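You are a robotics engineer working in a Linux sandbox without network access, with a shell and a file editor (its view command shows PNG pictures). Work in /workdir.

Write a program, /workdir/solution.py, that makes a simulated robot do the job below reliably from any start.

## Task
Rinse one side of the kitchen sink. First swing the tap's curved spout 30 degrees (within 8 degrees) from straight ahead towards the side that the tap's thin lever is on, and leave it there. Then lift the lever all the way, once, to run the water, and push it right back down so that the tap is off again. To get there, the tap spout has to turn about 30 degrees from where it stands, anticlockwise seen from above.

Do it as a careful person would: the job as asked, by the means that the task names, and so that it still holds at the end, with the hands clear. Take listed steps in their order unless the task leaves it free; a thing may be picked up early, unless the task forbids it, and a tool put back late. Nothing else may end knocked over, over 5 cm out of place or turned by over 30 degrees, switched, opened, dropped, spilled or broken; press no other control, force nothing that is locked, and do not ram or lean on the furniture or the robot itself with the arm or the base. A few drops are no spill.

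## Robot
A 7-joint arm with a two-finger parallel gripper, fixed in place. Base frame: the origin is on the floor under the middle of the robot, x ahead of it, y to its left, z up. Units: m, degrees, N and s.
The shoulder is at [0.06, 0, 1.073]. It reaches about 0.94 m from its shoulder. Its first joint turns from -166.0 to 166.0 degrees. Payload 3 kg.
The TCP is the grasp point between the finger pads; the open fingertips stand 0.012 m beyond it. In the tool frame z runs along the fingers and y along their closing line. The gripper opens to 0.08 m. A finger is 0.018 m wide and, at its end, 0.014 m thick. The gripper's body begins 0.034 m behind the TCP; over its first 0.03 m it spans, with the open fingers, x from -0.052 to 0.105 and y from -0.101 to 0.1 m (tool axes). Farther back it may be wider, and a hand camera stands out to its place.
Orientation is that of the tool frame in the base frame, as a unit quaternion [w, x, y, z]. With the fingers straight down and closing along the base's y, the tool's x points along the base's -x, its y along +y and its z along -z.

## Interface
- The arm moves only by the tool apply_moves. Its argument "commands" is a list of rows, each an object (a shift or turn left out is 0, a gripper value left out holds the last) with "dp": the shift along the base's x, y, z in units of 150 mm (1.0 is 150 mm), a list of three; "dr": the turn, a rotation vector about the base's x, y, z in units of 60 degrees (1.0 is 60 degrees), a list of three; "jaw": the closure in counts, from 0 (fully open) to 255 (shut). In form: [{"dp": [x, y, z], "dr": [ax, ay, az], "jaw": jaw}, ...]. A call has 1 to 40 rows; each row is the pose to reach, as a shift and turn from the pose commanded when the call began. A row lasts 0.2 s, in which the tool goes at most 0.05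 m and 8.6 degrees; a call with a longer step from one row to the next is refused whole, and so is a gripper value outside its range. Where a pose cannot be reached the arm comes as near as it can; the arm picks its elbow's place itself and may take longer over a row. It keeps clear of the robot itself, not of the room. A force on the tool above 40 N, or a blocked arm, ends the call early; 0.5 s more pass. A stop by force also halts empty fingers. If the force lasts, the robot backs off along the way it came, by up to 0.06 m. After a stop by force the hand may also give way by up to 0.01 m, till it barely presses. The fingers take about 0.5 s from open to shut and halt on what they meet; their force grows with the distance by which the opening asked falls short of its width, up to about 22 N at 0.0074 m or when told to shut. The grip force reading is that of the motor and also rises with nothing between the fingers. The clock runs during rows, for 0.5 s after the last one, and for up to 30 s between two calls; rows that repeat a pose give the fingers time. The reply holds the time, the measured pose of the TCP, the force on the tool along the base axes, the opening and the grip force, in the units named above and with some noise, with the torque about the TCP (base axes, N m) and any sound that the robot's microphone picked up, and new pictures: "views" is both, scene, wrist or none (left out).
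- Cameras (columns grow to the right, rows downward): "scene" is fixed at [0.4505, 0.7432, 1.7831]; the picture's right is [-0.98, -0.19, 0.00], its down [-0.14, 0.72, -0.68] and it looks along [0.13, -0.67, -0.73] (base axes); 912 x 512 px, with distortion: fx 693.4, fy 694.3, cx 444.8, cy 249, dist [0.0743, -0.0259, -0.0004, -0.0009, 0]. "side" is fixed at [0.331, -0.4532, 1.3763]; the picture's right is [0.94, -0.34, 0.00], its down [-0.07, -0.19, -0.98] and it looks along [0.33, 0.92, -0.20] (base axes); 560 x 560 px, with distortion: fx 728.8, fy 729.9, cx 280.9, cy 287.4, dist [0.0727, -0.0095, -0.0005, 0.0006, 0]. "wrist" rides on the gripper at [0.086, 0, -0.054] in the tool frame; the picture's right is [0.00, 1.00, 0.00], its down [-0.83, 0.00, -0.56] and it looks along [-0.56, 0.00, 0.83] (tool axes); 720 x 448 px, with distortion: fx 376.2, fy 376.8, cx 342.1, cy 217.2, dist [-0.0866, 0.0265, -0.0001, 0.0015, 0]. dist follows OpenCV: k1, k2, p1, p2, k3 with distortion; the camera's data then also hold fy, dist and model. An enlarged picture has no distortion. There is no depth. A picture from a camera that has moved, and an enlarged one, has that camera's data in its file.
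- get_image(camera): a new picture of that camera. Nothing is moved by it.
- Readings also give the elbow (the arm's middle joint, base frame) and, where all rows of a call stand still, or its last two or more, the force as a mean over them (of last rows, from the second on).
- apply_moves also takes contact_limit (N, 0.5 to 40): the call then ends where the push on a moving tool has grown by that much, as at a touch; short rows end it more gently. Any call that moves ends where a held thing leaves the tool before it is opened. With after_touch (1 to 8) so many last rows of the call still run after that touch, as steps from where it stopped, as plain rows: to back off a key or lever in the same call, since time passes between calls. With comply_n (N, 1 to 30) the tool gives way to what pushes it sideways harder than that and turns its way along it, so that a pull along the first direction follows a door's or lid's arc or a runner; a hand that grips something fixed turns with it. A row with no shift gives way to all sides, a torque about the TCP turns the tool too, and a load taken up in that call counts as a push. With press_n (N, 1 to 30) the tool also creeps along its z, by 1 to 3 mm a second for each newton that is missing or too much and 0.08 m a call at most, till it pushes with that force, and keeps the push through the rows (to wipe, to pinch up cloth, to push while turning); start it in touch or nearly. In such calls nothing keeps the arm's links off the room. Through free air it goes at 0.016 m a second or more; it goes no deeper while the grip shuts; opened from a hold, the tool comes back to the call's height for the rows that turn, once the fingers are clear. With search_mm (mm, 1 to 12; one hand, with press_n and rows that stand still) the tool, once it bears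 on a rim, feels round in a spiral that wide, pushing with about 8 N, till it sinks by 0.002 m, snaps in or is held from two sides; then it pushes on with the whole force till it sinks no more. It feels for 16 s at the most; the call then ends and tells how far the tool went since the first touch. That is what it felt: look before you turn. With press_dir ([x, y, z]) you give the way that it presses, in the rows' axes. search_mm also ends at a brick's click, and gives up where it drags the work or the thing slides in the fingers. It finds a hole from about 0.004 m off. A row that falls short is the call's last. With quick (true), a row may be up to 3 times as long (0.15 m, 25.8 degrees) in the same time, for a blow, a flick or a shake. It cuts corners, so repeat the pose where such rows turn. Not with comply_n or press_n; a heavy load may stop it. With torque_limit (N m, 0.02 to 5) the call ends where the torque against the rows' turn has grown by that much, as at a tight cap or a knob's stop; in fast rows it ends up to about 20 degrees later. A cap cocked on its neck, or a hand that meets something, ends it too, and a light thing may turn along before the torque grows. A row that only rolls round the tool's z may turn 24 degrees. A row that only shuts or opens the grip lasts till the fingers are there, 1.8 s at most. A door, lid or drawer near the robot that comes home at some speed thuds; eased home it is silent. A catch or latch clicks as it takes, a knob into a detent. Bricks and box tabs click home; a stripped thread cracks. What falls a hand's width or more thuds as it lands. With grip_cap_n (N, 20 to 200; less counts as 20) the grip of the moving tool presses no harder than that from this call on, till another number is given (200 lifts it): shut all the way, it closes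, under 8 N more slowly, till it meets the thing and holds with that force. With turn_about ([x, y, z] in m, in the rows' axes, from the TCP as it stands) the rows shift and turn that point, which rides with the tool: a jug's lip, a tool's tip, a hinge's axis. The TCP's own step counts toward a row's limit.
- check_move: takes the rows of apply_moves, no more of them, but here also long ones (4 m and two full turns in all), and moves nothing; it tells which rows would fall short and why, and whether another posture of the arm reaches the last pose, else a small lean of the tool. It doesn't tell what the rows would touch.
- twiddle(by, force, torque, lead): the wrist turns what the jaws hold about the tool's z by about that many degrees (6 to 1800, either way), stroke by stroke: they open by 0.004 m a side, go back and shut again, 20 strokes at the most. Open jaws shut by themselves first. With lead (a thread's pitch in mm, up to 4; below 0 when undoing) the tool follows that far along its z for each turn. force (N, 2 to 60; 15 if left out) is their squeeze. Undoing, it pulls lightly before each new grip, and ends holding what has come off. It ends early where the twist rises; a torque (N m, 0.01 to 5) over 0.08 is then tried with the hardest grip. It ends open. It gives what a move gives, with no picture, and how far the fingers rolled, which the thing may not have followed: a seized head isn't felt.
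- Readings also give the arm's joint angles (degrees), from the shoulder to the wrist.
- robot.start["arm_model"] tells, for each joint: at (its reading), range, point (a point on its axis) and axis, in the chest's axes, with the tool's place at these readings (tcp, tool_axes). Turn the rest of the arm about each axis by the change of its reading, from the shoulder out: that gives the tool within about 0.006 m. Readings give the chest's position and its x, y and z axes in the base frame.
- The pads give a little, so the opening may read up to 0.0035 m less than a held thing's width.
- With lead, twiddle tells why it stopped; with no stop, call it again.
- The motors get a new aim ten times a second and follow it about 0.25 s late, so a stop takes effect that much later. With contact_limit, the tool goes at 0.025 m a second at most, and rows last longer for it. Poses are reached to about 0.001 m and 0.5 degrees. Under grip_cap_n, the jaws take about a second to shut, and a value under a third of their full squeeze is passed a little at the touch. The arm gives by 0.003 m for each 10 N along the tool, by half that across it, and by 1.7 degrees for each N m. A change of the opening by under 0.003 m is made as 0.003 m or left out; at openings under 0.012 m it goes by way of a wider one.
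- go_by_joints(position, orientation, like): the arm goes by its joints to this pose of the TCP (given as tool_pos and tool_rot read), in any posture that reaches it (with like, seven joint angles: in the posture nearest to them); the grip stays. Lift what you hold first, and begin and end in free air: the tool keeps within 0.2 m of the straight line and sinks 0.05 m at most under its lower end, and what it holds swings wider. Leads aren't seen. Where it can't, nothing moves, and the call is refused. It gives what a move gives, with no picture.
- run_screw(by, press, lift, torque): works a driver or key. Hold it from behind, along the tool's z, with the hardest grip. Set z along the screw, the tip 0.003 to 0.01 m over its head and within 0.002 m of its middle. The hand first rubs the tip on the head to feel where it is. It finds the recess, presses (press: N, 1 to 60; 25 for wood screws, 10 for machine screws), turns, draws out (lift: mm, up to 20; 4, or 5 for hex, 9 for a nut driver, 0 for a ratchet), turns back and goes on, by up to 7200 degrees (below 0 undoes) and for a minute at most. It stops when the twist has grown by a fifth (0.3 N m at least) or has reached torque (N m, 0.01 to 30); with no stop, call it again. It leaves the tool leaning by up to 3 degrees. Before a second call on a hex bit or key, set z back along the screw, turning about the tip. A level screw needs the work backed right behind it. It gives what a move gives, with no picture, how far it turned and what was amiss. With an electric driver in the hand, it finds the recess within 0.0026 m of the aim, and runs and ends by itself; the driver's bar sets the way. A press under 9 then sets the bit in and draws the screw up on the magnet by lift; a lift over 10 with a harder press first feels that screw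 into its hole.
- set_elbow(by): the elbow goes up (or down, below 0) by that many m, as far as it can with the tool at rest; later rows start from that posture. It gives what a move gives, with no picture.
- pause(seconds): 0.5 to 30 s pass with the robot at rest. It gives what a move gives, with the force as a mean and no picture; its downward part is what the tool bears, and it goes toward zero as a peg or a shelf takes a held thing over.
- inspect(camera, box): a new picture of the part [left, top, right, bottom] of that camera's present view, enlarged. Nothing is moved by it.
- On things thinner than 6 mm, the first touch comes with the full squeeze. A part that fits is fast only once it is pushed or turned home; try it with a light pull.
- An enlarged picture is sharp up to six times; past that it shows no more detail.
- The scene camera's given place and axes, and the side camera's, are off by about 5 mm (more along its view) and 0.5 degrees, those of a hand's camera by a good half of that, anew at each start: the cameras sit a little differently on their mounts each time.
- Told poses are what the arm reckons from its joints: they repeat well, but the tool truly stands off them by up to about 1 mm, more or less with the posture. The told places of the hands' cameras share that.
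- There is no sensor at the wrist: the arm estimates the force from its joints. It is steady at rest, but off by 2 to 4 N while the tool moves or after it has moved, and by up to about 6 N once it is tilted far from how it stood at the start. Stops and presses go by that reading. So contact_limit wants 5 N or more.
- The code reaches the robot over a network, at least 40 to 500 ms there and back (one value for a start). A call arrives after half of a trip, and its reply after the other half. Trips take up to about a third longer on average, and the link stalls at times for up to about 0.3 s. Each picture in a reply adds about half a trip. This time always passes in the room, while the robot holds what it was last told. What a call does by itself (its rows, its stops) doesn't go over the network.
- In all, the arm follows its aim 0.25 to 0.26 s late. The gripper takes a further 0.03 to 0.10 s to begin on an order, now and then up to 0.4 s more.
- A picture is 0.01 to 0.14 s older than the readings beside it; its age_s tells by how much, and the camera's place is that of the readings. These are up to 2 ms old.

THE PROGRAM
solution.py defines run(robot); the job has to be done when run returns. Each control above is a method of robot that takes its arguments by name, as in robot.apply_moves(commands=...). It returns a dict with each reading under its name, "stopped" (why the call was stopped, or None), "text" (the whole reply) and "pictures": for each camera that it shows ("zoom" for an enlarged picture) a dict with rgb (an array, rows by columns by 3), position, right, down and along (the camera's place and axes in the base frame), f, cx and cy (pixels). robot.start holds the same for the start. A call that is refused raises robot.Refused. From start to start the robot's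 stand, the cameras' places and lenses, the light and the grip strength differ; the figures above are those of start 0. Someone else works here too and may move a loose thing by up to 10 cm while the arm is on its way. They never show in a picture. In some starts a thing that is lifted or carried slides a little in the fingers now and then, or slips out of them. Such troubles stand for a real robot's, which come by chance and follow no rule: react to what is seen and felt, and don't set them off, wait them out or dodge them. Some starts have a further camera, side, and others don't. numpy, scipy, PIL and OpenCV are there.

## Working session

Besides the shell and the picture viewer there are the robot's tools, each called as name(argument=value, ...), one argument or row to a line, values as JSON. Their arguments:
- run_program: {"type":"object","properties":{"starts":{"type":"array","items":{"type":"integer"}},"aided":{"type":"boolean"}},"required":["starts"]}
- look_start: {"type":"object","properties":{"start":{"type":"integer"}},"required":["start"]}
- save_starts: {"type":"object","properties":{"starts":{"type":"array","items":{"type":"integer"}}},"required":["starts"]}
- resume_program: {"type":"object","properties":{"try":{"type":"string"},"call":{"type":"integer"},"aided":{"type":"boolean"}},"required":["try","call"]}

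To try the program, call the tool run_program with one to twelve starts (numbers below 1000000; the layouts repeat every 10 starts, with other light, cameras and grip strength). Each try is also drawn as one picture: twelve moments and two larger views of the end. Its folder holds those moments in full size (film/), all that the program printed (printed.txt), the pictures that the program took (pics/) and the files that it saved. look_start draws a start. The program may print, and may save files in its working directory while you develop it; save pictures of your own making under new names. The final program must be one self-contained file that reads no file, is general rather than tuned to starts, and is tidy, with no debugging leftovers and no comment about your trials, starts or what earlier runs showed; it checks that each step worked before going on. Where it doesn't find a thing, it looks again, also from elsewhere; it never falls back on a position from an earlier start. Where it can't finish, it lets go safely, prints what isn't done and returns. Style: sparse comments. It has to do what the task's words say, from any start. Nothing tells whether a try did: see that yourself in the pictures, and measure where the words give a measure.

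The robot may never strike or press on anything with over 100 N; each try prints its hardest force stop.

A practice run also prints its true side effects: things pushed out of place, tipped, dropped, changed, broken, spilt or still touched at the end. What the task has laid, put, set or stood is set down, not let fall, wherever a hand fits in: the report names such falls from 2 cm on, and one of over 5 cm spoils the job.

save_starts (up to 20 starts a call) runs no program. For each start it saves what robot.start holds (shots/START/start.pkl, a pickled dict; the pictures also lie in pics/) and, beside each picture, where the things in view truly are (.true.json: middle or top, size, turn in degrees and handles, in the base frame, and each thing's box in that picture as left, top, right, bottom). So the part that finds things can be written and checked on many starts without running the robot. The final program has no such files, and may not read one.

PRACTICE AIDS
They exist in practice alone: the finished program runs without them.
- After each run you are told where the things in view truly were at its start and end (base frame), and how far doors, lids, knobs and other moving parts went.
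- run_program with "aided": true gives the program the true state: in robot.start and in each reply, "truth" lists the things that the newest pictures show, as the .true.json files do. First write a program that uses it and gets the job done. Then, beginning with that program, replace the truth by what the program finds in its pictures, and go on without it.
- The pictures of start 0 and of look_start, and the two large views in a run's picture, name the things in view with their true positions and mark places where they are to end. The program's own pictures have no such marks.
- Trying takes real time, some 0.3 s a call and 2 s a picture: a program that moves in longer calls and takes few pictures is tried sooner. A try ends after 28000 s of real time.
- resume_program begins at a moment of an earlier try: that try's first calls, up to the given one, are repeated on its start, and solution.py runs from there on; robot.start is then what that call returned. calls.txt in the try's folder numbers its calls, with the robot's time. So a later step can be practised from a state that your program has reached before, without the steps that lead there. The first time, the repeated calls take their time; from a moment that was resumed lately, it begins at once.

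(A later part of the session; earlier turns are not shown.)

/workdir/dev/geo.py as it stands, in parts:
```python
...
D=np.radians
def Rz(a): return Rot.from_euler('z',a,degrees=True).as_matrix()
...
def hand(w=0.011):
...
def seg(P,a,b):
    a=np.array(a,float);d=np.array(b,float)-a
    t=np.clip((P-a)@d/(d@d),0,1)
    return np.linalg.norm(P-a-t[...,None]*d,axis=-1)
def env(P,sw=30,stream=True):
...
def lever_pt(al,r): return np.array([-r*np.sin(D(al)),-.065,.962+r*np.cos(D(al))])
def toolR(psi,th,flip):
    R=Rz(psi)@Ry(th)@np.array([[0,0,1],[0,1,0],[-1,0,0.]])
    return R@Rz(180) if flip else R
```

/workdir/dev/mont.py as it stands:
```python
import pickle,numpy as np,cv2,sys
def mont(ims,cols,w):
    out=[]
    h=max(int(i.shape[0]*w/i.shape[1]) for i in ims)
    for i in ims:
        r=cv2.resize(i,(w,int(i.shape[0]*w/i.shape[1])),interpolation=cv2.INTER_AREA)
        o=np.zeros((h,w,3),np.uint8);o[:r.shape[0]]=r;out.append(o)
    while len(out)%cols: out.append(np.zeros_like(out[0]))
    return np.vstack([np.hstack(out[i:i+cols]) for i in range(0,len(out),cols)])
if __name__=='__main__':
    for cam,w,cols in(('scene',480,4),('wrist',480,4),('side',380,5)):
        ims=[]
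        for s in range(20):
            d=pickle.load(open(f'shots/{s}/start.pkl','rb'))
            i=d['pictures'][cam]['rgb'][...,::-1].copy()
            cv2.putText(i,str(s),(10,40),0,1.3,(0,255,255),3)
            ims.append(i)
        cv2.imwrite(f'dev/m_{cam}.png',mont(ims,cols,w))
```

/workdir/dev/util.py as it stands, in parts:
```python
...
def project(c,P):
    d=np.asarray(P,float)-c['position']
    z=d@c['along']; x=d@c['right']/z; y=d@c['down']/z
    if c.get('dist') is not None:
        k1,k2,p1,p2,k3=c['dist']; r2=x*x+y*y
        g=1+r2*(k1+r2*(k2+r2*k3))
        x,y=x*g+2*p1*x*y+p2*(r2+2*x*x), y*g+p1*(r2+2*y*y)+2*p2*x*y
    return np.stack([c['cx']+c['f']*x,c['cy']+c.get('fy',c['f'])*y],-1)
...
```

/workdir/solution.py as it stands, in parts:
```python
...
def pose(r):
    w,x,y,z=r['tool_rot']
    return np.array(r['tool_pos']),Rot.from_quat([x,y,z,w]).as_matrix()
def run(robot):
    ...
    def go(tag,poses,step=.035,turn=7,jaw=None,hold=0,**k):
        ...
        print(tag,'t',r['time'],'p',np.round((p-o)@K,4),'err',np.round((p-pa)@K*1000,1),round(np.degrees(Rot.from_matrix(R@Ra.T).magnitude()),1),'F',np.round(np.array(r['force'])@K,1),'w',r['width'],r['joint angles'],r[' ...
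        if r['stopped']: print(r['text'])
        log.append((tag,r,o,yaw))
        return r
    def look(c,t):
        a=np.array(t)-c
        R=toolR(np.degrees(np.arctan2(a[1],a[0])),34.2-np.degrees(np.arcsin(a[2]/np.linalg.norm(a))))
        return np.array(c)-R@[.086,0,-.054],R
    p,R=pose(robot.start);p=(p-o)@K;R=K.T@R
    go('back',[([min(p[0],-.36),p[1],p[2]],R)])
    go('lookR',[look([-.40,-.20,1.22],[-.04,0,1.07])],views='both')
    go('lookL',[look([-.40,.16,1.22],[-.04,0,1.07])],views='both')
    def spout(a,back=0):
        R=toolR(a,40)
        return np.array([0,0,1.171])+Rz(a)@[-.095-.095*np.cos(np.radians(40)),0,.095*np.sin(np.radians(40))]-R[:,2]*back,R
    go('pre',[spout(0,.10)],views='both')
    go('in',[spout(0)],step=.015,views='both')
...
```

run_program(
  starts=[0],
  aided=true,
)

```text
start 0: the program ran to its end; ended at 82 s after 43 calls; force stops 0; side effects: none; picture: runs/003_start0/film.png
truly, at the start (base frame, m): tap spout middle [0.716, 0.35, 1.182], turned to 0.0 degrees (shut 0.0, open 60.0); tap lever middle [0.794, 0.29, 0.982], turned to 0.0 degrees (shut 0.0, open 40.0); tea tin middle [0.713, 0.4, 1.506], turned -87.0 degrees; mug middle [0.714, 0.546, 1.497], turned -92.0 degrees
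truly, at the end (base frame, m): tap spout middle [0.726, 0.311, 1.182], turned to 29.6 degrees (shut 0.0, open 60.0); tap lever middle [0.794, 0.29, 0.982], turned to -0.0 degrees (shut 0.0, open 40.0); plug middle [0.788, 0.54, 0.926], turned -90.0 degrees; mug middle [0.713, 0.244, 1.497], turned -91.0 degrees; mug middle [0.714, 0.108, 1.497], turned -86.0 degrees
truly, parts that move: tap spout turns from 0 (shut) to 60 (open) degrees: 0 at the start, -0.3 to 29.6 on the way, 29.6 at the end; tap lever turns from 0 (shut) to 40 (open) degrees: 0 at the start, 0 to 40 on the way, -0 at the end
738  1.0134] err [ 0.7  0.2 -0.3] 0.3 F [-1.2 -3.1 -0.9] w 0.0 [38.1, 39.0, -37.7, 89.7, 85.9, 86.2, -45.6] None {'tap spout': 29.6, 'tap lever': 40.0}
push40 t 63.2 p [-0.0719 -0.0718  1.0181] err [-0.1 -1.1 -0.3] 0.2 F [-6.8 -5.4 -2.3] w 0.0 [37.6, 39.4, -37.3, 88.5, 86.3, 86.2, -44.7] None {'tap spout': 29.6, 'tap lever': 39.6}
push35 t 64.9 p [-0.0659 -0.0718  1.0222] err [ 0.4 -2.5 -2.4] 0.3 F [-4.6 -6.8 -5.7] w 0.0 [37.4, 39.2, -37.0, 88.5, 87.6, 85.1, -44.2] None {'tap spout': 29.6, 'tap lever': 35.7}
push30 t 66.5 p [-0.0593 -0.0711  1.0289] err [ 0.8 -3.2 -1.5] 0.2 F [-4.8 -8.  -3.9] w 0.0 [37.2, 38.9, -36.7, 88.4, 88.9, 83.8, -43.0] None {'tap spout': 29.6, 'tap lever': 30.2}
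push20 t 68.7 p [-0.0448 -0.0711  1.0371] err [ 0.7 -6.1 -3.3] 0.4 F [ -2.7 -13.7  -5.1] w 0.0 [36.5, 38.9, -35.9, 87.8, 92.0, 81.2, -41.3] None {'tap spout': 29.6, 'tap lever': 20.9}
push10 t 70.8 p [-0.0307 -0.0646  1.046 ] err [-0.7 -2.  -1.3] 0.5 F [-4.5 -8.1 -3.6] w 0.0 [36.3, 39.1, -34.9, 86.9, 95.3, 78.2, -39.5] None {'tap spout': 29.6, 'tap lever': 10.7}
push5 t 72.3 p [-0.0237 -0.0633  1.048 ] err [-0.3 -1.9 -1.6] 0.4 F [-4.4 -7.9 -2.6] w 0.0 [36.2, 39.3, -34.5, 86.5, 96.8, 76.6, -39.2] None {'tap spout': 29.6, 'tap lever': 5.6}
push2 t 73.8 p [-0.0199 -0.062   1.0492] err [-0.6 -1.3 -1.5] 0.4 F [-3.7 -8.1 -1.7] w 0.0 [36.0, 39.6, -34.1, 86.2, 97.9, 75.9, -39.2] None {'tap spout': 29.6, 'tap lever': 2.5}
push0 t 75.0 p [-0.0171 -0.0616  1.0497] err [-0.6 -1.4 -1.6] 0.4 F [-3.6 -7.5 -3.2] w 0.0 [35.9, 39.6, -33.9, 86.1, 98.6, 75.1, -38.9] None {'tap spout': 29.6, 'tap lever': 0.9}
push-1 t 76.5 p [-0.0162 -0.0614  1.0499] err [-1.1 -1.4 -1.7] 0.4 F [-3.7 -7.2 -3. ] w 0.0 [35.8, 39.8, -33.9, 85.8, 98.6, 75.2, -38.8] None {'tap spout': 29.6, 'tap lever': -0.0}
push-2 t 77.8 p [-0.0153 -0.0617  1.0498] err [-1.6 -1.8 -2.1] 0.5 F [-8.2 -8.1 -3. ] w 0.0 [35.6, 40.0, -33.8, 85.5, 98.6, 75.3, -38.6] None {'tap spout': 29.6, 'tap lever': -0.0}
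push-3 t 79.1 p [-0.0148 -0.0617  1.0498] err [-2.5 -2.  -2.3] 0.5 F [-10.3  -8.3  -3.4] w 0.0 [35.6, 40.1, -33.8, 85.3, 98.5, 75.3, -38.5] None {'tap spout': 29.6, 'tap lever': -0.0}
rel t 80.3 p [-0.0256 -0.059   1.0508] err [ 0.8 -0.6 -0.5] 0.2 F [-0.2 -5.2  0.9] w 0.0 [36.7, 37.9, -33.7, 88.5, 98.5, 74.5, -40.1] None {'tap spout': 29.6, 'tap lever': -0.0}
outL t 82.0 p [-0.0388 -0.1318  1.0782] err [ 0.6  0.7 -0.5] 0.3 F [ 0.9 -4.1 -1. ] w 0.0 [34.4, 32.4, -37.7, 93.9, 94.3, 80.4, -41.1] None {'tap spout': 29.6, 'tap lever': -0.0}
```

```bash
cd /workdir; head -32 runs/003_start0/printed.txt | sed "s/'tap //g; s/None//; s/  */ /g"
```

```text
back t 0.9 p [-0.4687 0.0984 1.3171] err [ 0. 0. -0.1] 0.0 F [0. 0. 0.] w 0.0801 [56.8, -3.5, 2.4, 86.2, 0.2, 97.3, 59.3] 
lookR t 3.6 p [-0.3115 -0.1516 1.2266] err [-0.1 -0.8 0.1] 0.4 F [ 1.6 -4.6 0.8] w 0.0801 [49.3, -38.3, -21.5, 142.2, -19.8, 38.9, 10.2] {spout': 0.0, lever': 0.0}
lookL t 7.3 p [-0.3072 0.1183 1.2251] err [ 0.1 -0.5 0.1] 0.3 F [ 1.5 -1.3 -1.1] w 0.0801 [43.2, 8.7, 15.5, 90.7, -37.7, 78.6, 89.6] {spout': 0.0, lever': 0.0}
pre t 10.3 p [-2.4460e-01 6.0000e-04 1.2957e+00] err [-0.2 0.6 -0.6] 0.2 F [ 1.3 -3.1 0.3] w 0.0801 [34.6, -11.9, 6.2, 114.0, -43.2, 45.1, 63.6] {spout': 0.0, lever': 0.0}
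in t 13.6 p [-1.6870e-01 5.0000e-04 1.2321e+00] err [-0.9 0.5 0. ] 0.2 F [ 1.2 -3.7 0.6] w 0.0801 [31.1, -0.4, 4.0, 110.1, -48.1, 36.2, 66.5] {spout': 0.0, lever': 0.0}
grip t 16.2 p [-1.6860e-01 6.0000e-04 1.2319e+00] err [-0.8 0.6 -0.2] 0.2 F [ 1.4 -3.3 0.5] w 0.0228 [31.1, -0.4, 4.0, 110.1, -48.1, 36.2, 66.5] {spout': -0.3, lever': 0.0}
swing t 18.3 p [-0.1663 -0.0288 1.2321] err [-1.1 0.3 0. ] 0.2 F [-0.9 -2.1 -1. ] w 0.0228 [29.1, -4.0, 0.5, 116.8, -39.0, 23.9, 49.6] {spout': 9.7, lever': 0.0}
swing t 20.4 p [-0.1585 -0.0571 1.232 ] err [-0.8 0.3 -0.1] 0.2 F [-1.9 -3.3 0.1] w 0.0231 [31.1, -5.7, -4.9, 121.5, -19.1, 15.2, 22.4] {spout': 19.6, lever': 0.0}
swing t 22.4 p [-0.1463 -0.0834 1.2319] err [-1. 0.5 -0.2] 0.3 F [-0.9 -2.3 0. ] w 0.0228 [39.3, -6.0, -14.0, 122.0, 11.9, 14.4, -15.6] {spout': 29.6, lever': 0.0}
open t 24.8 p [-0.1461 -0.0839 1.2321] err [-0.8 -0. 0. ] 0.3 F [ 0.3 -1.5 -0.2] w 0.0798 [39.1, -6.0, -13.9, 122.2, 11.5, 13.9, -15.0] {spout': 29.6, lever': 0.0}
out t 27.1 p [-0.2122 -0.1215 1.2962] err [-0.6 0.7 -0.1] 0.3 F [ 0.7 -3.7 0.1] w 0.0798 [37.5, -21.6, -12.8, 128.4, 1.3, 22.8, -7.6] {spout': 29.6, lever': 0.0}
lookR2 t 29.3 p [-0.2316 -0.2249 1.2211] err [-0.5 0.5 -0.1] 0.1 F [-0.3 -2.3 1.6] w 0.0798 [43.3, -26.1, -29.5, 129.8, 7.2, 45.8, -37.8] {spout': 29.6, lever': 0.0}
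preL t 32.9 p [-0.0551 -0.1816 1.1265] err [-0.1 0.1 0.5] 0.4 F [ 0. -4.2 0.3] w 0.0798 [47.4, 16.4, -44.8, 107.0, 85.2, 52.4, -18.8] {spout': 29.6, lever': 0.0}
preL2 t 35.3 p [-0.0046 -0.1151 1.0684] err [-0.4 0.4 -0. ] 0.1 F [ 0.1 -4.7 -2.1] w 0.0 [41.2, 31.0, -36.3, 97.5, 107.4, 55.0, -30.0] {spout': 29.6, lever': 0.0}
inL t 37.7 p [ 0.0207 -0.0755 1.0523] err [0. 0.2 1. ] 0.1 F [-2.1 -3.2 0.2] w 0.0 [41.8, 38.4, -35.7, 89.1, 110.7, 53.4, -27.4] {spout': 29.6, lever': 0.0}
pull0 t 39.6 p [ 0.0151 -0.0726 1.0519] err [ 1.2 -1.1 0.6] 0.1 F [ 1.3 -5.2 0.7] w 0.0 [42.4, 37.5, -35.5, 90.4, 110.9, 52.8, -28.0] {spout': 29.6, lever': 0.0}
pull5 t 41.3 p [ 0.0063 -0.0719 1.0518] err [ 0.5 -2.6 -0.3] 0.5 F [ 3.1 -6. -1.1] w 0.0 [41.3, 37.1, -35.5, 90.6, 106.9, 57.7, -28.4] {spout': 29.6, lever': 4.9}
pull10 t 42.8 p [ 2.000e-04 -7.090e-02 1.052e+00] err [ 1. -3.2 -0.4] 0.4 F [ 4.4 -7.2 1. ] w 0.0 [39.8, 37.6, -35.5, 89.5, 103.3, 62.9, -29.2] {spout': 29.6, lever': 8.6}
pull20 t 44.8 p [-0.0129 -0.0665 1.052 ] err [ 1.3 -2.8 0.3] 0.4 F [ 1.3 -5.9 -0.9] w 0.0 [36.8, 39.4, -35.0, 85.6, 96.4, 73.3, -30.3] {spout': 29.6, lever': 19.0}
pull30 t 46.8 p [-0.0275 -0.0618 1.0491] err [ 1.5 -2.6 0.8] 0.4 F [ 3.9 -5.7 1.8] w 0.0 [34.3, 41.6, -34.4, 81.1, 90.7, 82.0, -33.4] {spout': 29.6, lever': 29.1}
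pull35 t 48.5 p [-0.0359 -0.059 1.047 ] err [ 0.7 -1.6 1.6] 0.4 F [ 1.2 -4.3 2.9] w 0.0 [35.7, 42.4, -36.7, 80.4, 89.6, 84.8, -36.0] {spout': 29.6, lever': 34.2}
pull38 t 49.9 p [-0.0402 -0.0582 1.0448] err [ 1. -1.8 1.5] 0.5 F [ 3.4 -4.4 3. ] w 0.0 [35.7, 42.6, -36.7, 80.0, 88.3, 85.9, -38.0] {spout': 29.6, lever': 37.2}
pull40 t 51.3 p [-0.0431 -0.0571 1.0434] err [ 1. -1.3 1.7] 0.4 F [ 2.6 -3.2 3.7] w 0.0 [35.6, 42.9, -36.7, 79.4, 87.3, 86.8, -38.8] {spout': 29.6, lever': 39.2}
pull41 t 52.7 p [-0.0449 -0.0565 1.0424] err [ 0.7 -1. 1.6] 0.4 F [ 2.7 -2.3 3.8] w 0.0 [35.5, 43.1, -36.7, 78.9, 86.5, 87.4, -39.3] {spout': 29.6, lever': 40.0}
pull42 t 54.0 p [-0.0452 -0.0567 1.0422] err [ 1.7 -1.4 2.1] 0.3 F [ 5.6 -3.1 3.7] w 0.0 [35.6, 42.9, -36.6, 79.3, 86.7, 87.1, -39.6] {spout': 29.6, lever': 40.0}
pull43 t 55.2 p [-0.0455 -0.0569 1.0417] err [ 2.7 -1.7 2.4] 0.4 F [ 8.9 -2.2 3.1] w 0.0 [35.6, 42.7, -36.6, 79.6, 86.6, 87.0, -39.8] {spout': 29.6, lever': 40.0}
rel t 57.1 p [-0.0384 -0.0527 1.0466] err [ 0.2 -0.2 0.3] 0.3 F [ 0.5 -1.4 -1.8] w 0.0 [34.6, 44.1, -36.1, 76.5, 86.8, 87.6, -38.0] {spout': 29.6, lever': 40.0}
outL t 58.4 p [-0.0353 -0.0782 1.0603] err [ 0.6 0.6 -0.1] 0.3 F [-0.3 -2.7 -1.4] w 0.0 [32.5, 43.1, -36.5, 76.1, 85.5, 89.8, -37.8] {spout': 29.6, lever': 40.0}
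round t 59.9 p [-0.0744 -0.1007 1.0281] err [ 0.3 -0.4 0.3] 0.2 F [-1.2 -2. -0.4] w 0.0 [35.3, 37.2, -37.0, 89.9, 83.6, 87.7, -45.7] {spout': 29.6, lever': 40.0}
inL2 t 61.4 p [-0.0768 -0.0738 1.0134] err [ 0.7 0.2 -0.3] 0.3 F [-1.2 -3.1 -0.9] w 0.0 [38.1, 39.0, -37.7, 89.7, 85.9, 86.2, -45.6] {spout': 29.6, lever': 40.0}
push40 t 63.2 p [-0.0719 -0.0718 1.0181] err [-0.1 -1.1 -0.3] 0.2 F [-6.8 -5.4 -2.3] w 0.0 [37.6, 39.4, -37.3, 88.5, 86.3, 86.2, -44.7] {spout': 29.6, lever': 39.6}
push35 t 64.9 p [-0.0659 -0.0718 1.0222] err [ 0.4 -2.5 -2.4] 0.3 F [-4.6 -6.8 -5.7] w 0.0 [37.4, 39.2, -37.0, 88.5, 87.6, 85.1, -44.2] {spout': 29.6, lever': 35.7}
```

View /workdir/runs/003_start0/film.png

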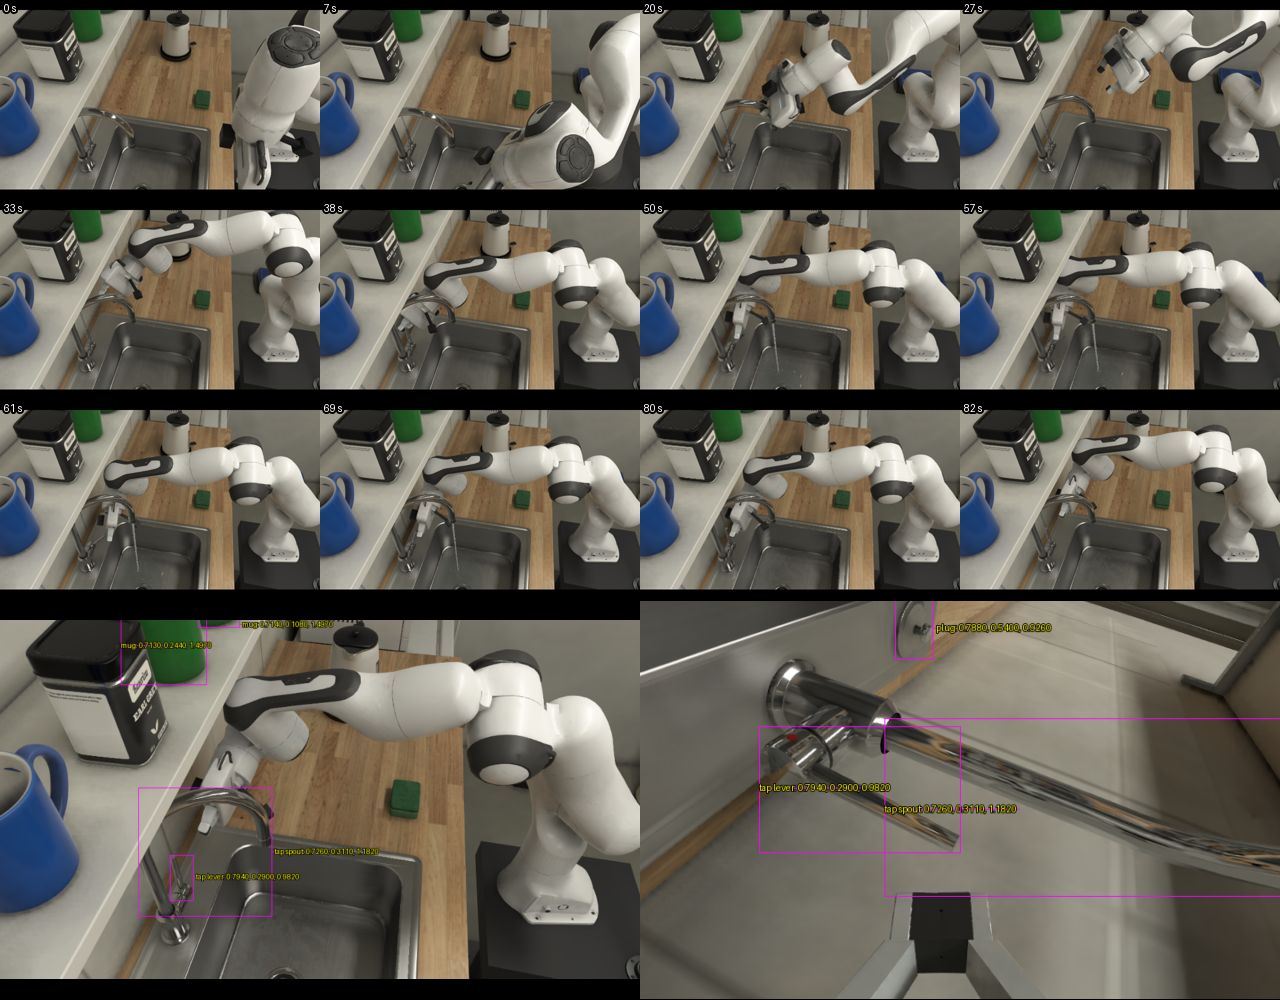

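```bash
cd /workdir; python3 -c "
import sys;sys.path.insert(0,'dev')
from mont import *
L=pickle.load(open('runs/003_start0/log.pkl','rb'))
ims=[]
for t,r,o,y in L:
    if t in('preL','preL2','inL','pull20','pull42','outL','round','inL2','push35','push20','push-2','lookR2') and len(ims)<12:
        i=r['pictures']['wrist']['rgb'][...,::-1].copy();cv2.putText(i,t,(10,40),0,1.2,(0,255,255),2);ims.append(i)
cv2.imwrite('dev/a.png',mont(ims,4,420))
"
```

```text
(no output)
```

View /workdir/dev/a.png

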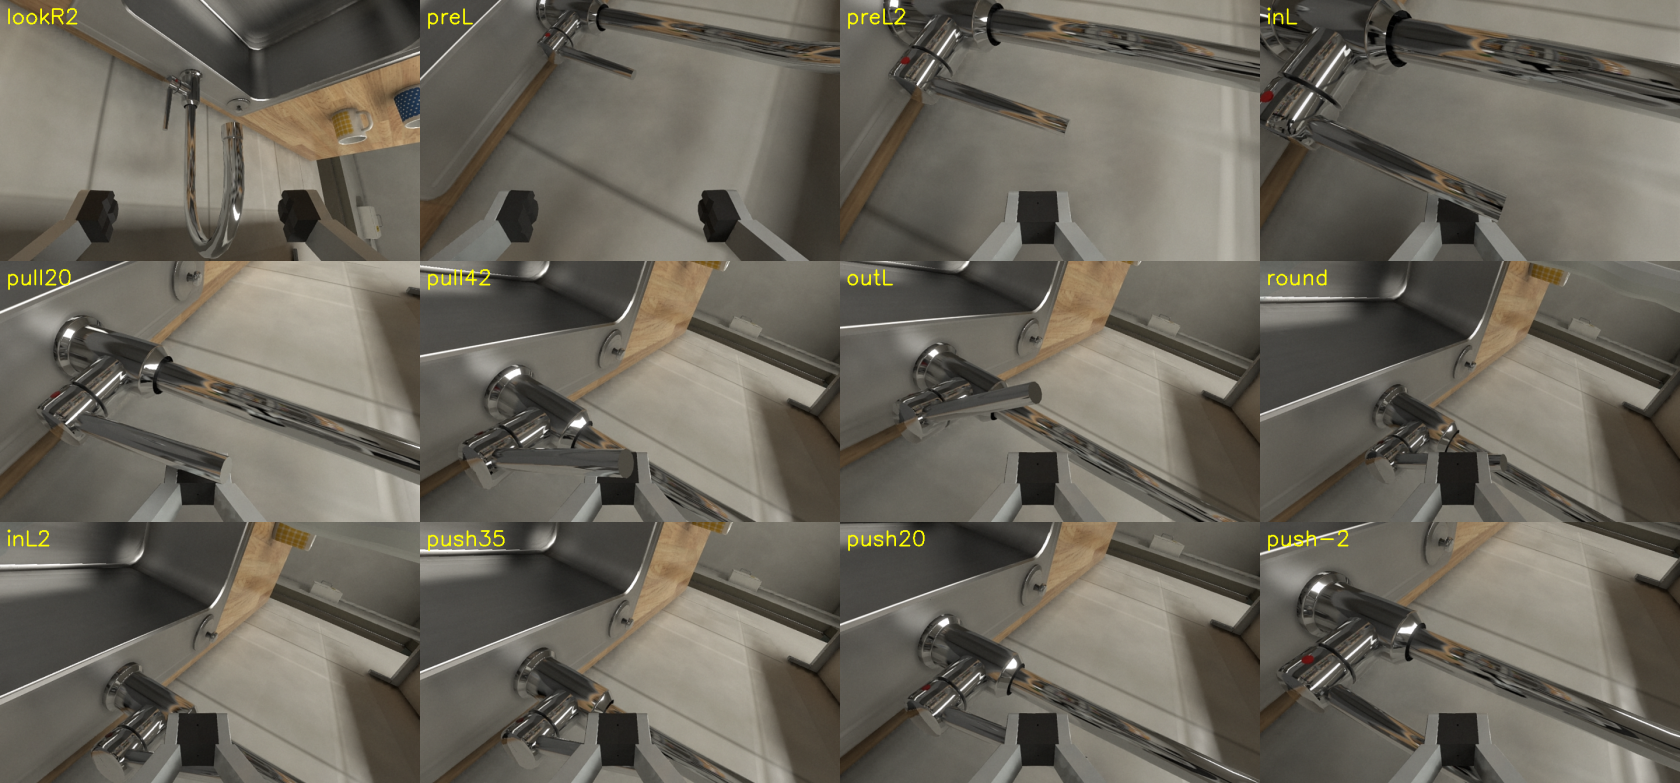

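```bash
cd /workdir; cat > dev/arm.py <<'E'
import sys;sys.path.insert(0,'dev')
from geo import *
DH=[(0,0,0),(0,0,-90),(0,.316,90),(.0825,0,90),(-.0825,.384,-90),(0,0,90),(.088,0,90)]
def frames(q):
    q=np.array(q,float);q=[q[0],q[1],q[2],-q[3],q[4],180-q[5],q[6]+45]
    T=np.eye(4);T[:3,3]=[.06,0,1.073];out=[]
    for (a,d,al),t in zip(DH,q):
        ca,sa,ct,s=np.cos(D(al)),np.sin(D(al)),np.cos(D(t)),np.sin(D(t))
        T=T@np.array([[ct,-s,0,a],[s*ca,ct*ca,-sa,-d*sa],[s*sa,ct*sa,ca,d*ca],[0,0,0,1]]);out.append(T)
    E=np.eye(4);E[:3,:3]=Rz(135);E[2,3]=.207
    out.append(T@E);return out
LS={1:[(0,0,.03,.06),(0,0,.08,.06),(0,-.12,0,.06),(0,-.17,0,.06)],
2:[(0,0,-.06,.06),(0,0,-.1,.06),(.08,.06,0,.06),(.08,.02,0,.06)],
3:[(0,0,.02,.06),(0,0,.06,.06),(-.08,.095,0,.06),(-.08,.06,0,.06)],
4:[(0,.03,0,.055),(0,.078,0,.052),(0,0,-.22,.06),(0,.03,-.18,.055),(0,.07,-.14,.035),(0,.08,-.1,.035),(0,.09,-.06,.035)],
5:[(0,0,.009,.055),(0,0,-.005,.05),(.045,0,0,.048),(.088,.035,0,.048),(.088,0,0,.047),(.088,-.03,0,.047)]}
def spheres(q,w):
    T=frames(q);out=[];names=[]
    for i,l in LS.items():
        l=np.array(l);out.append(np.c_[l[:,:3]@T[i][:3,:3].T+T[i][:3,3],l[:,3]]);names+=[f'L{i+1}']*len(l)
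    S,F=hand(w)
    out.append(np.c_[S[:,:3]@T[7][:3,:3].T+T[7][:3,3],S[:,3]]);names+=['hand']*len(S)
    return np.vstack(out),names
def clear(q,w,o,yaw,sw,stream):
    A,names=spheres(q,w);P=(A[:,:3]-o)@Rz(yaw)
    e=env(P,sw,stream)
    e['kettle']=seg(P,(-.2,-.65,.9),(-.2,-.65,1.08))-.09
    m=sorted((round((v-A[:,3]).min()*1000),k,names[(v-A[:,3]).argmin()]) for k,v in e.items())
    return m
if __name__=='__main__':
    import pickle
    for t,r,o,yaw in pickle.load(open(sys.argv[1],'rb')):
        tr={t['name']:t['now'] for t in r.get('truth',[]) if 'now' in t}
        T=frames(r['joint angles'])[7]
        print(t,np.round((T[:3,3]-r['tool_pos'])*1000),*[f'{a}:{b}/{c}' for a,b,c in clear(r['joint angles'],r['width'],o,yaw,tr.get('tap spout',0),tr.get('tap lever',0)>1)[:4]])
E
python3 dev/arm.py runs/003_start0/log.pkl | awk 'NR<5||NR%2==1'
```

```text
back [ 1.  0. -0.] 99:deck/L2 245:shelf/hand 275:arc/hand 290:outlet/hand
lookR [ 1. -0.  0.] 99:deck/L2 152:shelf/hand 181:arc/hand 193:outlet/hand
lookL [ 0.  0. -0.] 99:deck/L2 154:arc/hand 155:shelf/hand 168:outlet/hand
pre [-0. -0.  0.] 89:shelf/hand 99:deck/L2 122:arc/hand 150:outlet/hand
in [ 0.  0. -0.] 22:arc/hand 53:outlet/hand 94:shelf/hand 99:deck/L2
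swing [ 1. -1. -0.] 22:arc/hand 53:outlet/hand 91:shelf/hand 99:deck/L2
swing [-0. -0. -0.] 22:arc/hand 53:outlet/hand 68:shelf/hand 99:deck/L2
out [-0.  1. -1.] 52:shelf/hand 99:deck/L2 121:arc/hand 149:outlet/hand
preL [ 0. -0.  0.] 49:shelf/L5 54:outlet/hand 92:arc/hand 92:wall/hand
inL [-0.  1.  1.] 21:wall/hand 27:outlet/L6 31:arc/L5 52:col/hand
pull5 [-0.  0.  1.] 31:wall/hand 36:outlet/L6 37:arc/L5 41:stream/hand
pull20 [-1.  1. -0.] 29:stream/hand 36:wall/hand 48:outlet/hand 49:col/hand
pull35 [ 0. -0.  0.] 27:stream/hand 44:wall/hand 51:col/hand 52:outlet/hand
pull40 [-0.  0. -0.] 26:stream/hand 44:wall/L6 50:hub/hand 55:col/hand
pull42 [-0.  1.  0.] 26:stream/hand 44:wall/L6 49:hub/hand 57:col/hand
rel [-0. -0.  1.] 30:stream/hand 36:wall/L6 47:hub/hand 49:col/hand
round [-0.  0. -0.] 35:outlet/hand 43:deck/hand 43:stream/hand 73:wall/L6
push40 [ 0.  0. -0.] 24:stream/hand 32:deck/hand 33:outlet/hand 62:hub/hand
push30 [-0.  0. -1.] 21:stream/hand 40:deck/hand 43:outlet/hand 62:hub/hand
push10 [-0.  0. -0.] 22:stream/hand 47:wall/hand 53:deck/hand 55:hub/hand
push2 [-0.  1. -1.] 27:stream/hand 39:wall/hand 52:hub/hand 53:deck/hand
push-1 [ 0. -0. -0.] 35:wall/hand 51:hub/hand 53:col/hand 54:deck/hand
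push-3 [ 0.  0. -0.] 34:wall/hand 51:hub/hand 52:col/hand 54:deck/hand
outL [-0. -1.  1.] 58:wall/hand 69:outlet/hand 80:shelf/L5 81:arc/hand
```

```bash
cd /workdir; cat > dev/opt4.py <<'E'
import sys;sys.path.insert(0,'dev')
from geo import *
S,F=hand(0.)
A=np.vstack([S,F])
def ev(R,al,side,sw=30):
    rod=np.array([-np.sin(D(al)),0,np.cos(D(al))]); mot=np.array([-np.cos(D(al)),0,-np.sin(D(al))])
    n=np.cross(rod,R[:,2]); s=np.linalg.norm(n); n/=s
    if n@mot<0:n=-n
    nt=n@R; off=abs(nt[0])*.009+abs(nt[1])*.014+.005
    p=lever_pt(al,.088)-side*n*off
    P=p+A[:,:3]@R.T
    e=env(P,sw,al>0)
    m={k:(v-A[:,3]).min() for k,v in e.items()}
    m['rod']=(seg(P[:len(S)],lever_pt(al,0),lever_pt(al,.106))-.005-S[:,3]).min()+.01
    k=min(m,key=m.get)
    return m[k],k,np.degrees(np.arccos(min(1,n@mot))),np.degrees(np.arcsin(nt[1]))
st=[(0,1),(12,1),(25,1),(42,1),(46,-1),(25,-1),(12,-1),(0,-1)]
res={}
for psi in range(50,115,5):
  for th in range(5,35,5):
    for ro in range(45,105,5):
        R=toolR(psi,th,0)@Rz(ro)
        res[psi,th,ro]=[ev(R,*s) for s in st]
for i,al in enumerate(st):
    l=sorted([(round(v[i][0]*1000),k,v[i][1],round(v[i][2]),round(v[i][3])) for k,v in res.items() if v[i][2]<31 and abs(v[i][3])<21],reverse=True)
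    print(al,l[:4])
E
python3 dev/opt4.py
python3 -c "
import sys;sys.path.insert(0,'dev')
from util import *
from scipy.optimize import least_squares
# shelf's front top edge: strongest brightness edge over several views
best=[]
for X in np.arange(-.22,-.10,.003):
  for z in np.arange(1.40,1.47,.003):
    s=0
    for n in (0,1,3,4,6,7,9,10,11,13,14,16,17,19):
      d=pickle.load(open(f'shots/{n}/start.pkl','rb')) if n not in globals().setdefault('C',{}) else C[n]
      C[n]=d
      for k in('scene','side'):
        c=d['pictures'][k];g=c['rgb'][...,1]
        y=np.linspace(-.2,.8,40);v=[]
        for dz in(-.0025,.0025):
            P=np.c_[np.full(40,.794+X),y,np.full(40,z+dz)]
            u=project(c,P);ok=(u[:,0]>0)&(u[:,0]<g.shape[1]-1)&(u[:,1]>0)&(u[:,1]<g.shape[0]-1)&((P-c['position'])@c['along']>.1)
            v.append(np.where(ok,g[np.clip(u[:,1],0,g.shape[0]-1).astype(int),np.clip(u[:,0],0,g.shape[1]-1).astype(int)].astype(float),np.nan))
        s+=np.nansum(np.minimum(abs(v[0]-v[1]),40))
    best.append((s,round(X,3),round(z,3)))
print(sorted(best,reverse=True)[:6])
"
```

```text
(0, 1) [(30, (60, 10, 90), 'wall', 30, 0), (30, (60, 10, 85), 'wall', 30, 5), (30, (60, 5, 85), 'wall', 30, 5), (29, (60, 5, 90), 'hub', 30, 0)]
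(12, 1) [(36, (65, 5, 65), 'rod', 24, 14), (36, (60, 5, 60), 'rod', 29, 19), (35, (60, 10, 100), 'stream', 28, -21), (35, (60, 5, 65), 'stream', 29, 14)]
(25, 1) [(33, (90, 30, 80), 'wall', 14, -18), (33, (90, 25, 80), 'wall', 11, -17), (33, (90, 25, 75), 'wall', 11, -12), (33, (90, 20, 80), 'wall', 9, -16)]
(42, 1) [(33, (95, 30, 65), 'stream', 24, -20), (33, (95, 25, 65), 'stream', 21, -19), (33, (95, 20, 65), 'stream', 17, -18), (33, (95, 15, 65), 'stream', 14, -17)]
(46, -1) [(26, (105, 25, 65), 'deck', 28, -19), (23, (105, 25, 60), 'outlet', 28, -14), (23, (105, 20, 60), 'deck', 25, -14), (22, (105, 15, 50), 'stream', 21, -4)]
(25, -1) [(35, (95, 15, 65), 'stream', 11, 0), (34, (95, 20, 65), 'rod', 13, -1), (34, (95, 15, 60), 'wall', 11, 5), (33, (100, 25, 80), 'rod', 20, -16)]
(12, -1) [(34, (95, 10, 90), 'stream', 7, -12), (33, (95, 20, 85), 'rod', 9, -8), (33, (95, 20, 80), 'wall', 9, -3), (33, (95, 20, 75), 'wall', 9, 2)]
(0, -1) [(37, (80, 15, 70), 'rod', 10, 20), (37, (80, 10, 80), 'wall', 10, 10), (37, (80, 10, 75), 'wall', 10, 15), (37, (80, 10, 70), 'wall', 10, 20)]
[(np.float64(18413.0), np.float64(-0.151), np.float64(1.433)), (np.float64(18410.0), np.float64(-0.13), np.float64(1.457)), (np.float64(18233.0), np.float64(-0.127), np.float64(1.454)), (np.float64(18028.0), np.float64(-0.148), np.float64(1.433)), (np.float64(17918.0), np.float64(-0.13), np.float64(1.454)), (np.float64(17905.0), np.float64(-0.127), np.float64(1.457))]
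```

```bash
cd /workdir; python3 - <<'E'
s=open('solution.py').read()
a=s.index("    p,R=pose(robot.start)")
s=s[:a]+'''    def via(tag,tgt,n=3,**k):
        p0,R0=st['cmd'];p0=(p0-o)@K;R0=K.T@R0
        rv=Rot.from_matrix(tgt[1]@R0.T).as_rotvec()
        for i in range(1,n):
            go(tag+'~',[(p0+(tgt[0]-p0)*i/n,Rot.from_rotvec(rv*i/n).as_matrix()@R0)],jaw=k.get('jaw'))
        return go(tag,[tgt],**k)
    p,R=pose(robot.start);p=(p-o)@K;R=K.T@R
    go('back',[([min(p[0],-.36),p[1],p[2]],R)])
    via('lookR',look([-.40,-.18,1.22],[-.04,0,1.07]),views='wrist')
    via('lookL',look([-.40,.16,1.22],[-.04,0,1.07]),views='wrist')
    def spout(a,back=0):
        R=toolR(a,40)
        return np.array([0,0,1.171])+Rz(a)@[-.095-.095*np.cos(np.radians(40)),0,.095*np.sin(np.radians(40))]-R[:,2]*back,R
    via('pre',spout(0,.08),views='wrist')
    go('in',[spout(0)],step=.015)
    go('grip',[spout(0)],jaw=255,hold=2)
    go('swing',[spout(b) for b in np.linspace(2,30,15)])
    go('open',[spout(30)],jaw=0,hold=2)
    go('out',[spout(30,.08)],step=.02,views='wrist')
    via('lookR2',look([-.30,-.30,1.22],[-.06,-.04,1.07]),views='wrist')
    def lever(al,side,ori,gap=0,back=0,r=.088):
        R=toolR(*ori)
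        rod=np.array([-np.sin(np.radians(al)),0,np.cos(np.radians(al))]); mot=np.array([-rod[2],0,rod[0]])
        n=np.cross(rod,R[:,2]); n/=np.linalg.norm(n)*np.sign(n@mot)
        nt=n@R; off=abs(nt[0])*.009+abs(nt[1])*.014+.005+gap
        return np.array([0,-.065,.962])+r*rod-side*n*off+R[:,2]*(-back),R
    def ori(al): return [np.interp(al,[0,24,40],v) for v in([60,88,95],[14,20,22],[86,76,66])]
    via('preL',lever(0,1,[64,28,86],back=.14),views='wrist',jaw=255)
    go('preL2',[lever(0,1,ori(0),gap=.007,back=.045)],views='wrist')
    go('inL',[lever(0,1,ori(0),gap=.007)],step=.01)
    go('pull0',[lever(0,1,ori(0))],step=.004)
    go('pull20',[lever(al,1,ori(al)) for al in range(2,21,2)],views='wrist')
    go('pull37',[lever(al,1,ori(al)) for al in range(21,38,2)])
    for al in(39,40.5,42,43.5):
        go(f'pull{al}',[lever(al,1,ori(al))],hold=1)
    go('rel',[lever(40,1,ori(40),gap=.007)])
    go('outL',[lever(40,1,ori(40),gap=.007,back=.035)],views='wrist')
    def ori2(al): return [np.interp(al,[0,40],v) for v in([84,100],[16,24],[80,70])]
    go('round',[lever(40,-1,ori2(40),gap=.007,back=.035)])
    go('inL2',[lever(40,-1,ori2(40),gap=.007)])
    go('push40',[lever(40,-1,ori2(40))],step=.004)
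    go('push20',[lever(al,-1,ori2(al)) for al in range(38,19,-2)])
    go('push3',[lever(al,-1,ori2(al)) for al in range(19,2,-2)])
    for al in(1,-.5,-2,-3.5):
        go(f'push{al}',[lever(al,-1,ori2(al))],hold=1)
    go('rel',[lever(0,-1,ori2(0),gap=.007)])
    go('outL2',[lever(0,-1,ori2(0),gap=.007,back=.06)],views='wrist')
    via('preL3',lever(0,1,[64,28,86],back=.14))
    via('lookR3',look([-.30,-.30,1.22],[-.06,-.04,1.07]),views='wrist')
    pickle.dump(log,open('log.pkl','wb'))
    print('\\n'*400)
'''
s=s.replace("    print('\\n'*400)\n","    print(' '*3000)\n")
open('solution.py','w').write(s)
E
cp solution.py dev/aided1.py
```

```text
(no output)
```

run_program(
  starts=[1,2,7,14,18,19],
  aided=true,
)

```text
start 1: the program ran to its end; ended at 68 s after 49 calls; force stops 0; side effects: none; picture: runs/004_start1/film.png
truly, at the start (base frame, m): tap spout middle [0.716, 0.25, 1.182], turned to 0.0 degrees (shut 0.0, open 60.0); tap lever middle [0.794, 0.19, 0.982], turned to 0.0 degrees (shut 0.0, open 40.0); mug middle [0.713, 0.144, 1.497], turned -91.0 degrees; mug middle [0.714, 0.008, 1.497], turned -86.0 degrees; tea tin middle [0.713, 0.3, 1.506], turned -87.0 degrees
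truly, at the end (base frame, m): tap spout middle [0.726, 0.211, 1.182], turned to 29.9 degrees (shut 0.0, open 60.0); tap lever middle [0.794, 0.19, 0.982], turned to -0.0 degrees (shut 0.0, open 40.0); mug middle [0.714, 0.008, 1.497], turned -86.0 degrees; mug middle [0.713, 0.144, 1.497], turned -91.0 degrees; tea tin middle [0.713, -0.145, 1.506], turned -88.0 degrees; sponge middle [0.384, -0.17, 0.926]; tea tin middle [0.713, 0.3, 1.506], turned -87.0 degrees
truly, parts that move: tap spout turns from 0 (shut) to 60 (open) degrees: 0 at the start, 0 to 29.9 on the way, 29.9 at the end; tap lever turns from 0 (shut) to 40 (open) degrees: 0 at the start, 0 to 40 on the way, -0 at the end

start 2: the program ran to its end; ended at 73 s after 49 calls; force stops 0; side effects: none; picture: runs/004_start2/film.png
truly, at the start (base frame, m): tap spout middle [0.224, 0.789, 1.182], turned to 0.0 degrees (shut 0.0, open 60.0); tap lever middle [0.321, 0.802, 0.982], turned to 0.0 degrees (shut 0.0, open 40.0); tea tin middle [0.573, 0.436, 1.506], turned -43.0 degrees; kettle lid middle [0.672, 0.127, 1.125], turned to -0.0 degrees (shut 0.0, open 82.0); tea tin middle [0.501, 0.508, 1.506], turned -43.0 degrees; lid middle [0.573, 0.436, 1.557], turned -43.0 degrees; lid middle [0.501, 0.508, 1.557], turned -43.0 degrees; sponge middle [0.286, 0.257, 0.926]; kettle middle [0.691, 0.106, 1.024], turned -45.0 degrees; mug middle [0.393, 0.617, 1.497], turned -41.0 degrees
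truly, at the end (base frame, m): tap spout middle [0.259, 0.769, 1.182], turned to 30.2 degrees (shut 0.0, open 60.0); tap lever middle [0.321, 0.802, 0.982], turned to -0.0 degrees (shut 0.0, open 40.0); mug middle [0.393, 0.617, 1.497], turned -41.0 degrees; mug middle [0.296, 0.712, 1.497], turned -46.0 degrees; tea tin middle [0.501, 0.508, 1.506], turned -43.0 degrees; sponge middle [0.286, 0.257, 0.926]; lid middle [0.501, 0.508, 1.557], turned -43.0 degrees; tea tin middle [0.573, 0.436, 1.506], turned -43.0 degrees; tea tin middle [0.186, 0.822, 1.506], turned -42.0 degrees
truly, parts that move: tap spout turns from 0 (shut) to 60 (open) degrees: 0 at the start, 0 to 30.2 on the way, 30.2 at the end; tap lever turns from 0 (shut) to 40 (open) degrees: 0 at the start, 0 to 40 on the way, -0 at the end; kettle lid turns from 0 (shut) to 82 (open) degrees: -0 at the start, -0 to -0 on the way, -0 at the end

start 7: the program ran to its end; ended at 71 s after 49 calls; force stops 0; side effects: none; picture: runs/004_start7/film.png
truly, at the start (base frame, m): tap spout middle [0.716, 0.25, 1.182], turned to 0.0 degrees (shut 0.0, open 60.0); tap lever middle [0.794, 0.191, 0.982], turned to 0.0 degrees (shut 0.0, open 40.0); mug middle [0.713, 0.145, 1.497], turned -91.0 degrees; mug middle [0.714, 0.009, 1.497], turned -86.0 degrees; tea tin middle [0.713, 0.3, 1.506], turned -87.0 degrees; tea tin middle [0.713, -0.145, 1.506], turned -88.0 degrees; lid middle [0.713, -0.145, 1.557], turned -88.0 degrees
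truly, at the end (base frame, m): tap spout middle [0.726, 0.212, 1.182], turned to 29.8 degrees (shut 0.0, open 60.0); tap lever middle [0.794, 0.191, 0.982], turned to -0.0 degrees (shut 0.0, open 40.0); mug middle [0.714, 0.009, 1.497], turned -86.0 degrees; mug middle [0.713, 0.145, 1.497], turned -91.0 degrees; tea tin middle [0.713, -0.145, 1.506], turned -88.0 degrees; sponge middle [0.384, -0.17, 0.926]; lid middle [0.713, -0.145, 1.557], turned -88.0 degrees; tea tin middle [0.713, -0.247, 1.506], turned -88.0 degrees; tea tin middle [0.713, 0.3, 1.506], turned -87.0 degrees
truly, parts that move: tap spout turns from 0 (shut) to 60 (open) degrees: 0 at the start, 0 to 29.8 on the way, 29.8 at the end; tap lever turns from 0 (shut) to 40 (open) degrees: 0 at the start, 0 to 40 on the way, -0 at the end

start 14: the program ran to its end; ended at 71 s after 49 calls; force stops 0; side effects: none; picture: runs/004_start14/film.png
truly, at the start (base frame, m): tap spout middle [0.716, 0.25, 1.182], turned to 0.0 degrees (shut 0.0, open 60.0); tap lever middle [0.794, 0.191, 0.982], turned to 0.0 degrees (shut 0.0, open 40.0); mug middle [0.714, 0.009, 1.497], turned -86.0 degrees; tea tin middle [0.713, -0.145, 1.506], turned -88.0 degrees; mug middle [0.713, 0.145, 1.497], turned -91.0 degrees; lid middle [0.713, -0.145, 1.557], turned -88.0 degrees; tea tin middle [0.713, -0.247, 1.506], turned -88.0 degrees; lid middle [0.713, -0.247, 1.557], turned -88.0 degrees; tea tin middle [0.713, 0.3, 1.506], turned -87.0 degrees; sponge middle [0.384, -0.17, 0.926]
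truly, at the end (base frame, m): tap spout middle [0.726, 0.212, 1.182], turned to 29.6 degrees (shut 0.0, open 60.0); tap lever middle [0.794, 0.191, 0.982], turned to -0.0 degrees (shut 0.0, open 40.0); mug middle [0.714, 0.009, 1.497], turned -86.0 degrees; mug middle [0.713, 0.145, 1.497], turned -91.0 degrees; tea tin middle [0.713, -0.145, 1.506], turned -88.0 degrees; sponge middle [0.384, -0.17, 0.926]; lid middle [0.713, -0.145, 1.557], turned -88.0 degrees; tea tin middle [0.713, -0.247, 1.506], turned -88.0 degrees; tea tin middle [0.713, 0.3, 1.506], turned -87.0 degrees
truly, parts that move: tap spout turns from 0 (shut) to 60 (open) degrees: 0 at the start, 0 to 29.6 on the way, 29.6 at the end; tap lever turns from 0 (shut) to 40 (open) degrees: 0 at the start, 0 to 40 on the way, -0 at the end

start 18: the program ran to its end; ended at 68 s after 49 calls; force stops 0; side effects: none; picture: runs/004_start18/film.png
truly, at the start (base frame, m): tap spout middle [0.224, 0.789, 1.182], turned to 0.0 degrees (shut 0.0, open 60.0); tap lever middle [0.321, 0.802, 0.982], turned to 0.0 degrees (shut 0.0, open 40.0); tea tin middle [0.186, 0.822, 1.506], turned -42.0 degrees; mug middle [0.296, 0.712, 1.497], turned -46.0 degrees
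truly, at the end (base frame, m): tap spout middle [0.258, 0.769, 1.182], turned to 29.7 degrees (shut 0.0, open 60.0); tap lever middle [0.321, 0.802, 0.982], turned to -0.0 degrees (shut 0.0, open 40.0); mug middle [0.393, 0.617, 1.497], turned -41.0 degrees; mug middle [0.296, 0.712, 1.497], turned -46.0 degrees; tea tin middle [0.501, 0.508, 1.506], turned -43.0 degrees; sponge middle [0.286, 0.257, 0.926]; tea tin middle [0.186, 0.822, 1.506], turned -42.0 degrees
truly, parts that move: tap spout turns from 0 (shut) to 60 (open) degrees: 0 at the start, 0 to 29.7 on the way, 29.7 at the end; tap lever turns from 0 (shut) to 40 (open) degrees: 0 at the start, 0 to 40 on the way, -0 at the end

start 19: the program ran to its end; ended at 67 s after 49 calls; force stops 0; side effects: none; picture: runs/004_start19/film.png
truly, at the start (base frame, m): tap spout middle [0.716, 0.35, 1.182], turned to 0.0 degrees (shut 0.0, open 60.0); tap lever middle [0.794, 0.291, 0.982], turned to 0.0 degrees (shut 0.0, open 40.0); tea tin middle [0.713, -0.147, 1.506], turned -88.0 degrees; tea tin middle [0.713, -0.045, 1.506], turned -88.0 degrees; lid middle [0.713, -0.147, 1.557], turned -88.0 degrees; lid middle [0.713, -0.045, 1.557], turned -88.0 degrees; mug middle [0.714, 0.109, 1.497], turned -86.0 degrees; kettle lid middle [0.565, -0.435, 1.125], turned to -0.0 degrees (shut 0.0, open 82.0); mug middle [0.713, 0.245, 1.497], turned -91.0 degrees; sponge middle [0.384, -0.07, 0.926]
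truly, at the end (base frame, m): tap spout middle [0.726, 0.312, 1.182], turned to 29.7 degrees (shut 0.0, open 60.0); tap lever middle [0.794, 0.291, 0.982], turned to -0.0 degrees (shut 0.0, open 40.0); mug middle [0.714, 0.109, 1.497], turned -86.0 degrees; mug middle [0.713, 0.245, 1.497], turned -91.0 degrees; tea tin middle [0.713, -0.045, 1.506], turned -88.0 degrees; sponge middle [0.384, -0.07, 0.926]; lid middle [0.713, -0.045, 1.557], turned -88.0 degrees; tea tin middle [0.713, -0.147, 1.506], turned -88.0 degrees; tea tin middle [0.713, 0.4, 1.506], turned -87.0 degrees
truly, parts that move: tap spout turns from 0 (shut) to 60 (open) degrees: 0 at the start, 0 to 29.7 on the way, 29.7 at the end; tap lever turns from 0 (shut) to 40 (open) degrees: 0 at the start, 0 to 40 on the way, -0 at the end; kettle lid turns from 0 (shut) to 82 (open) degrees: -0 at the start, -0 to -0 on the way, -0 at the end
```

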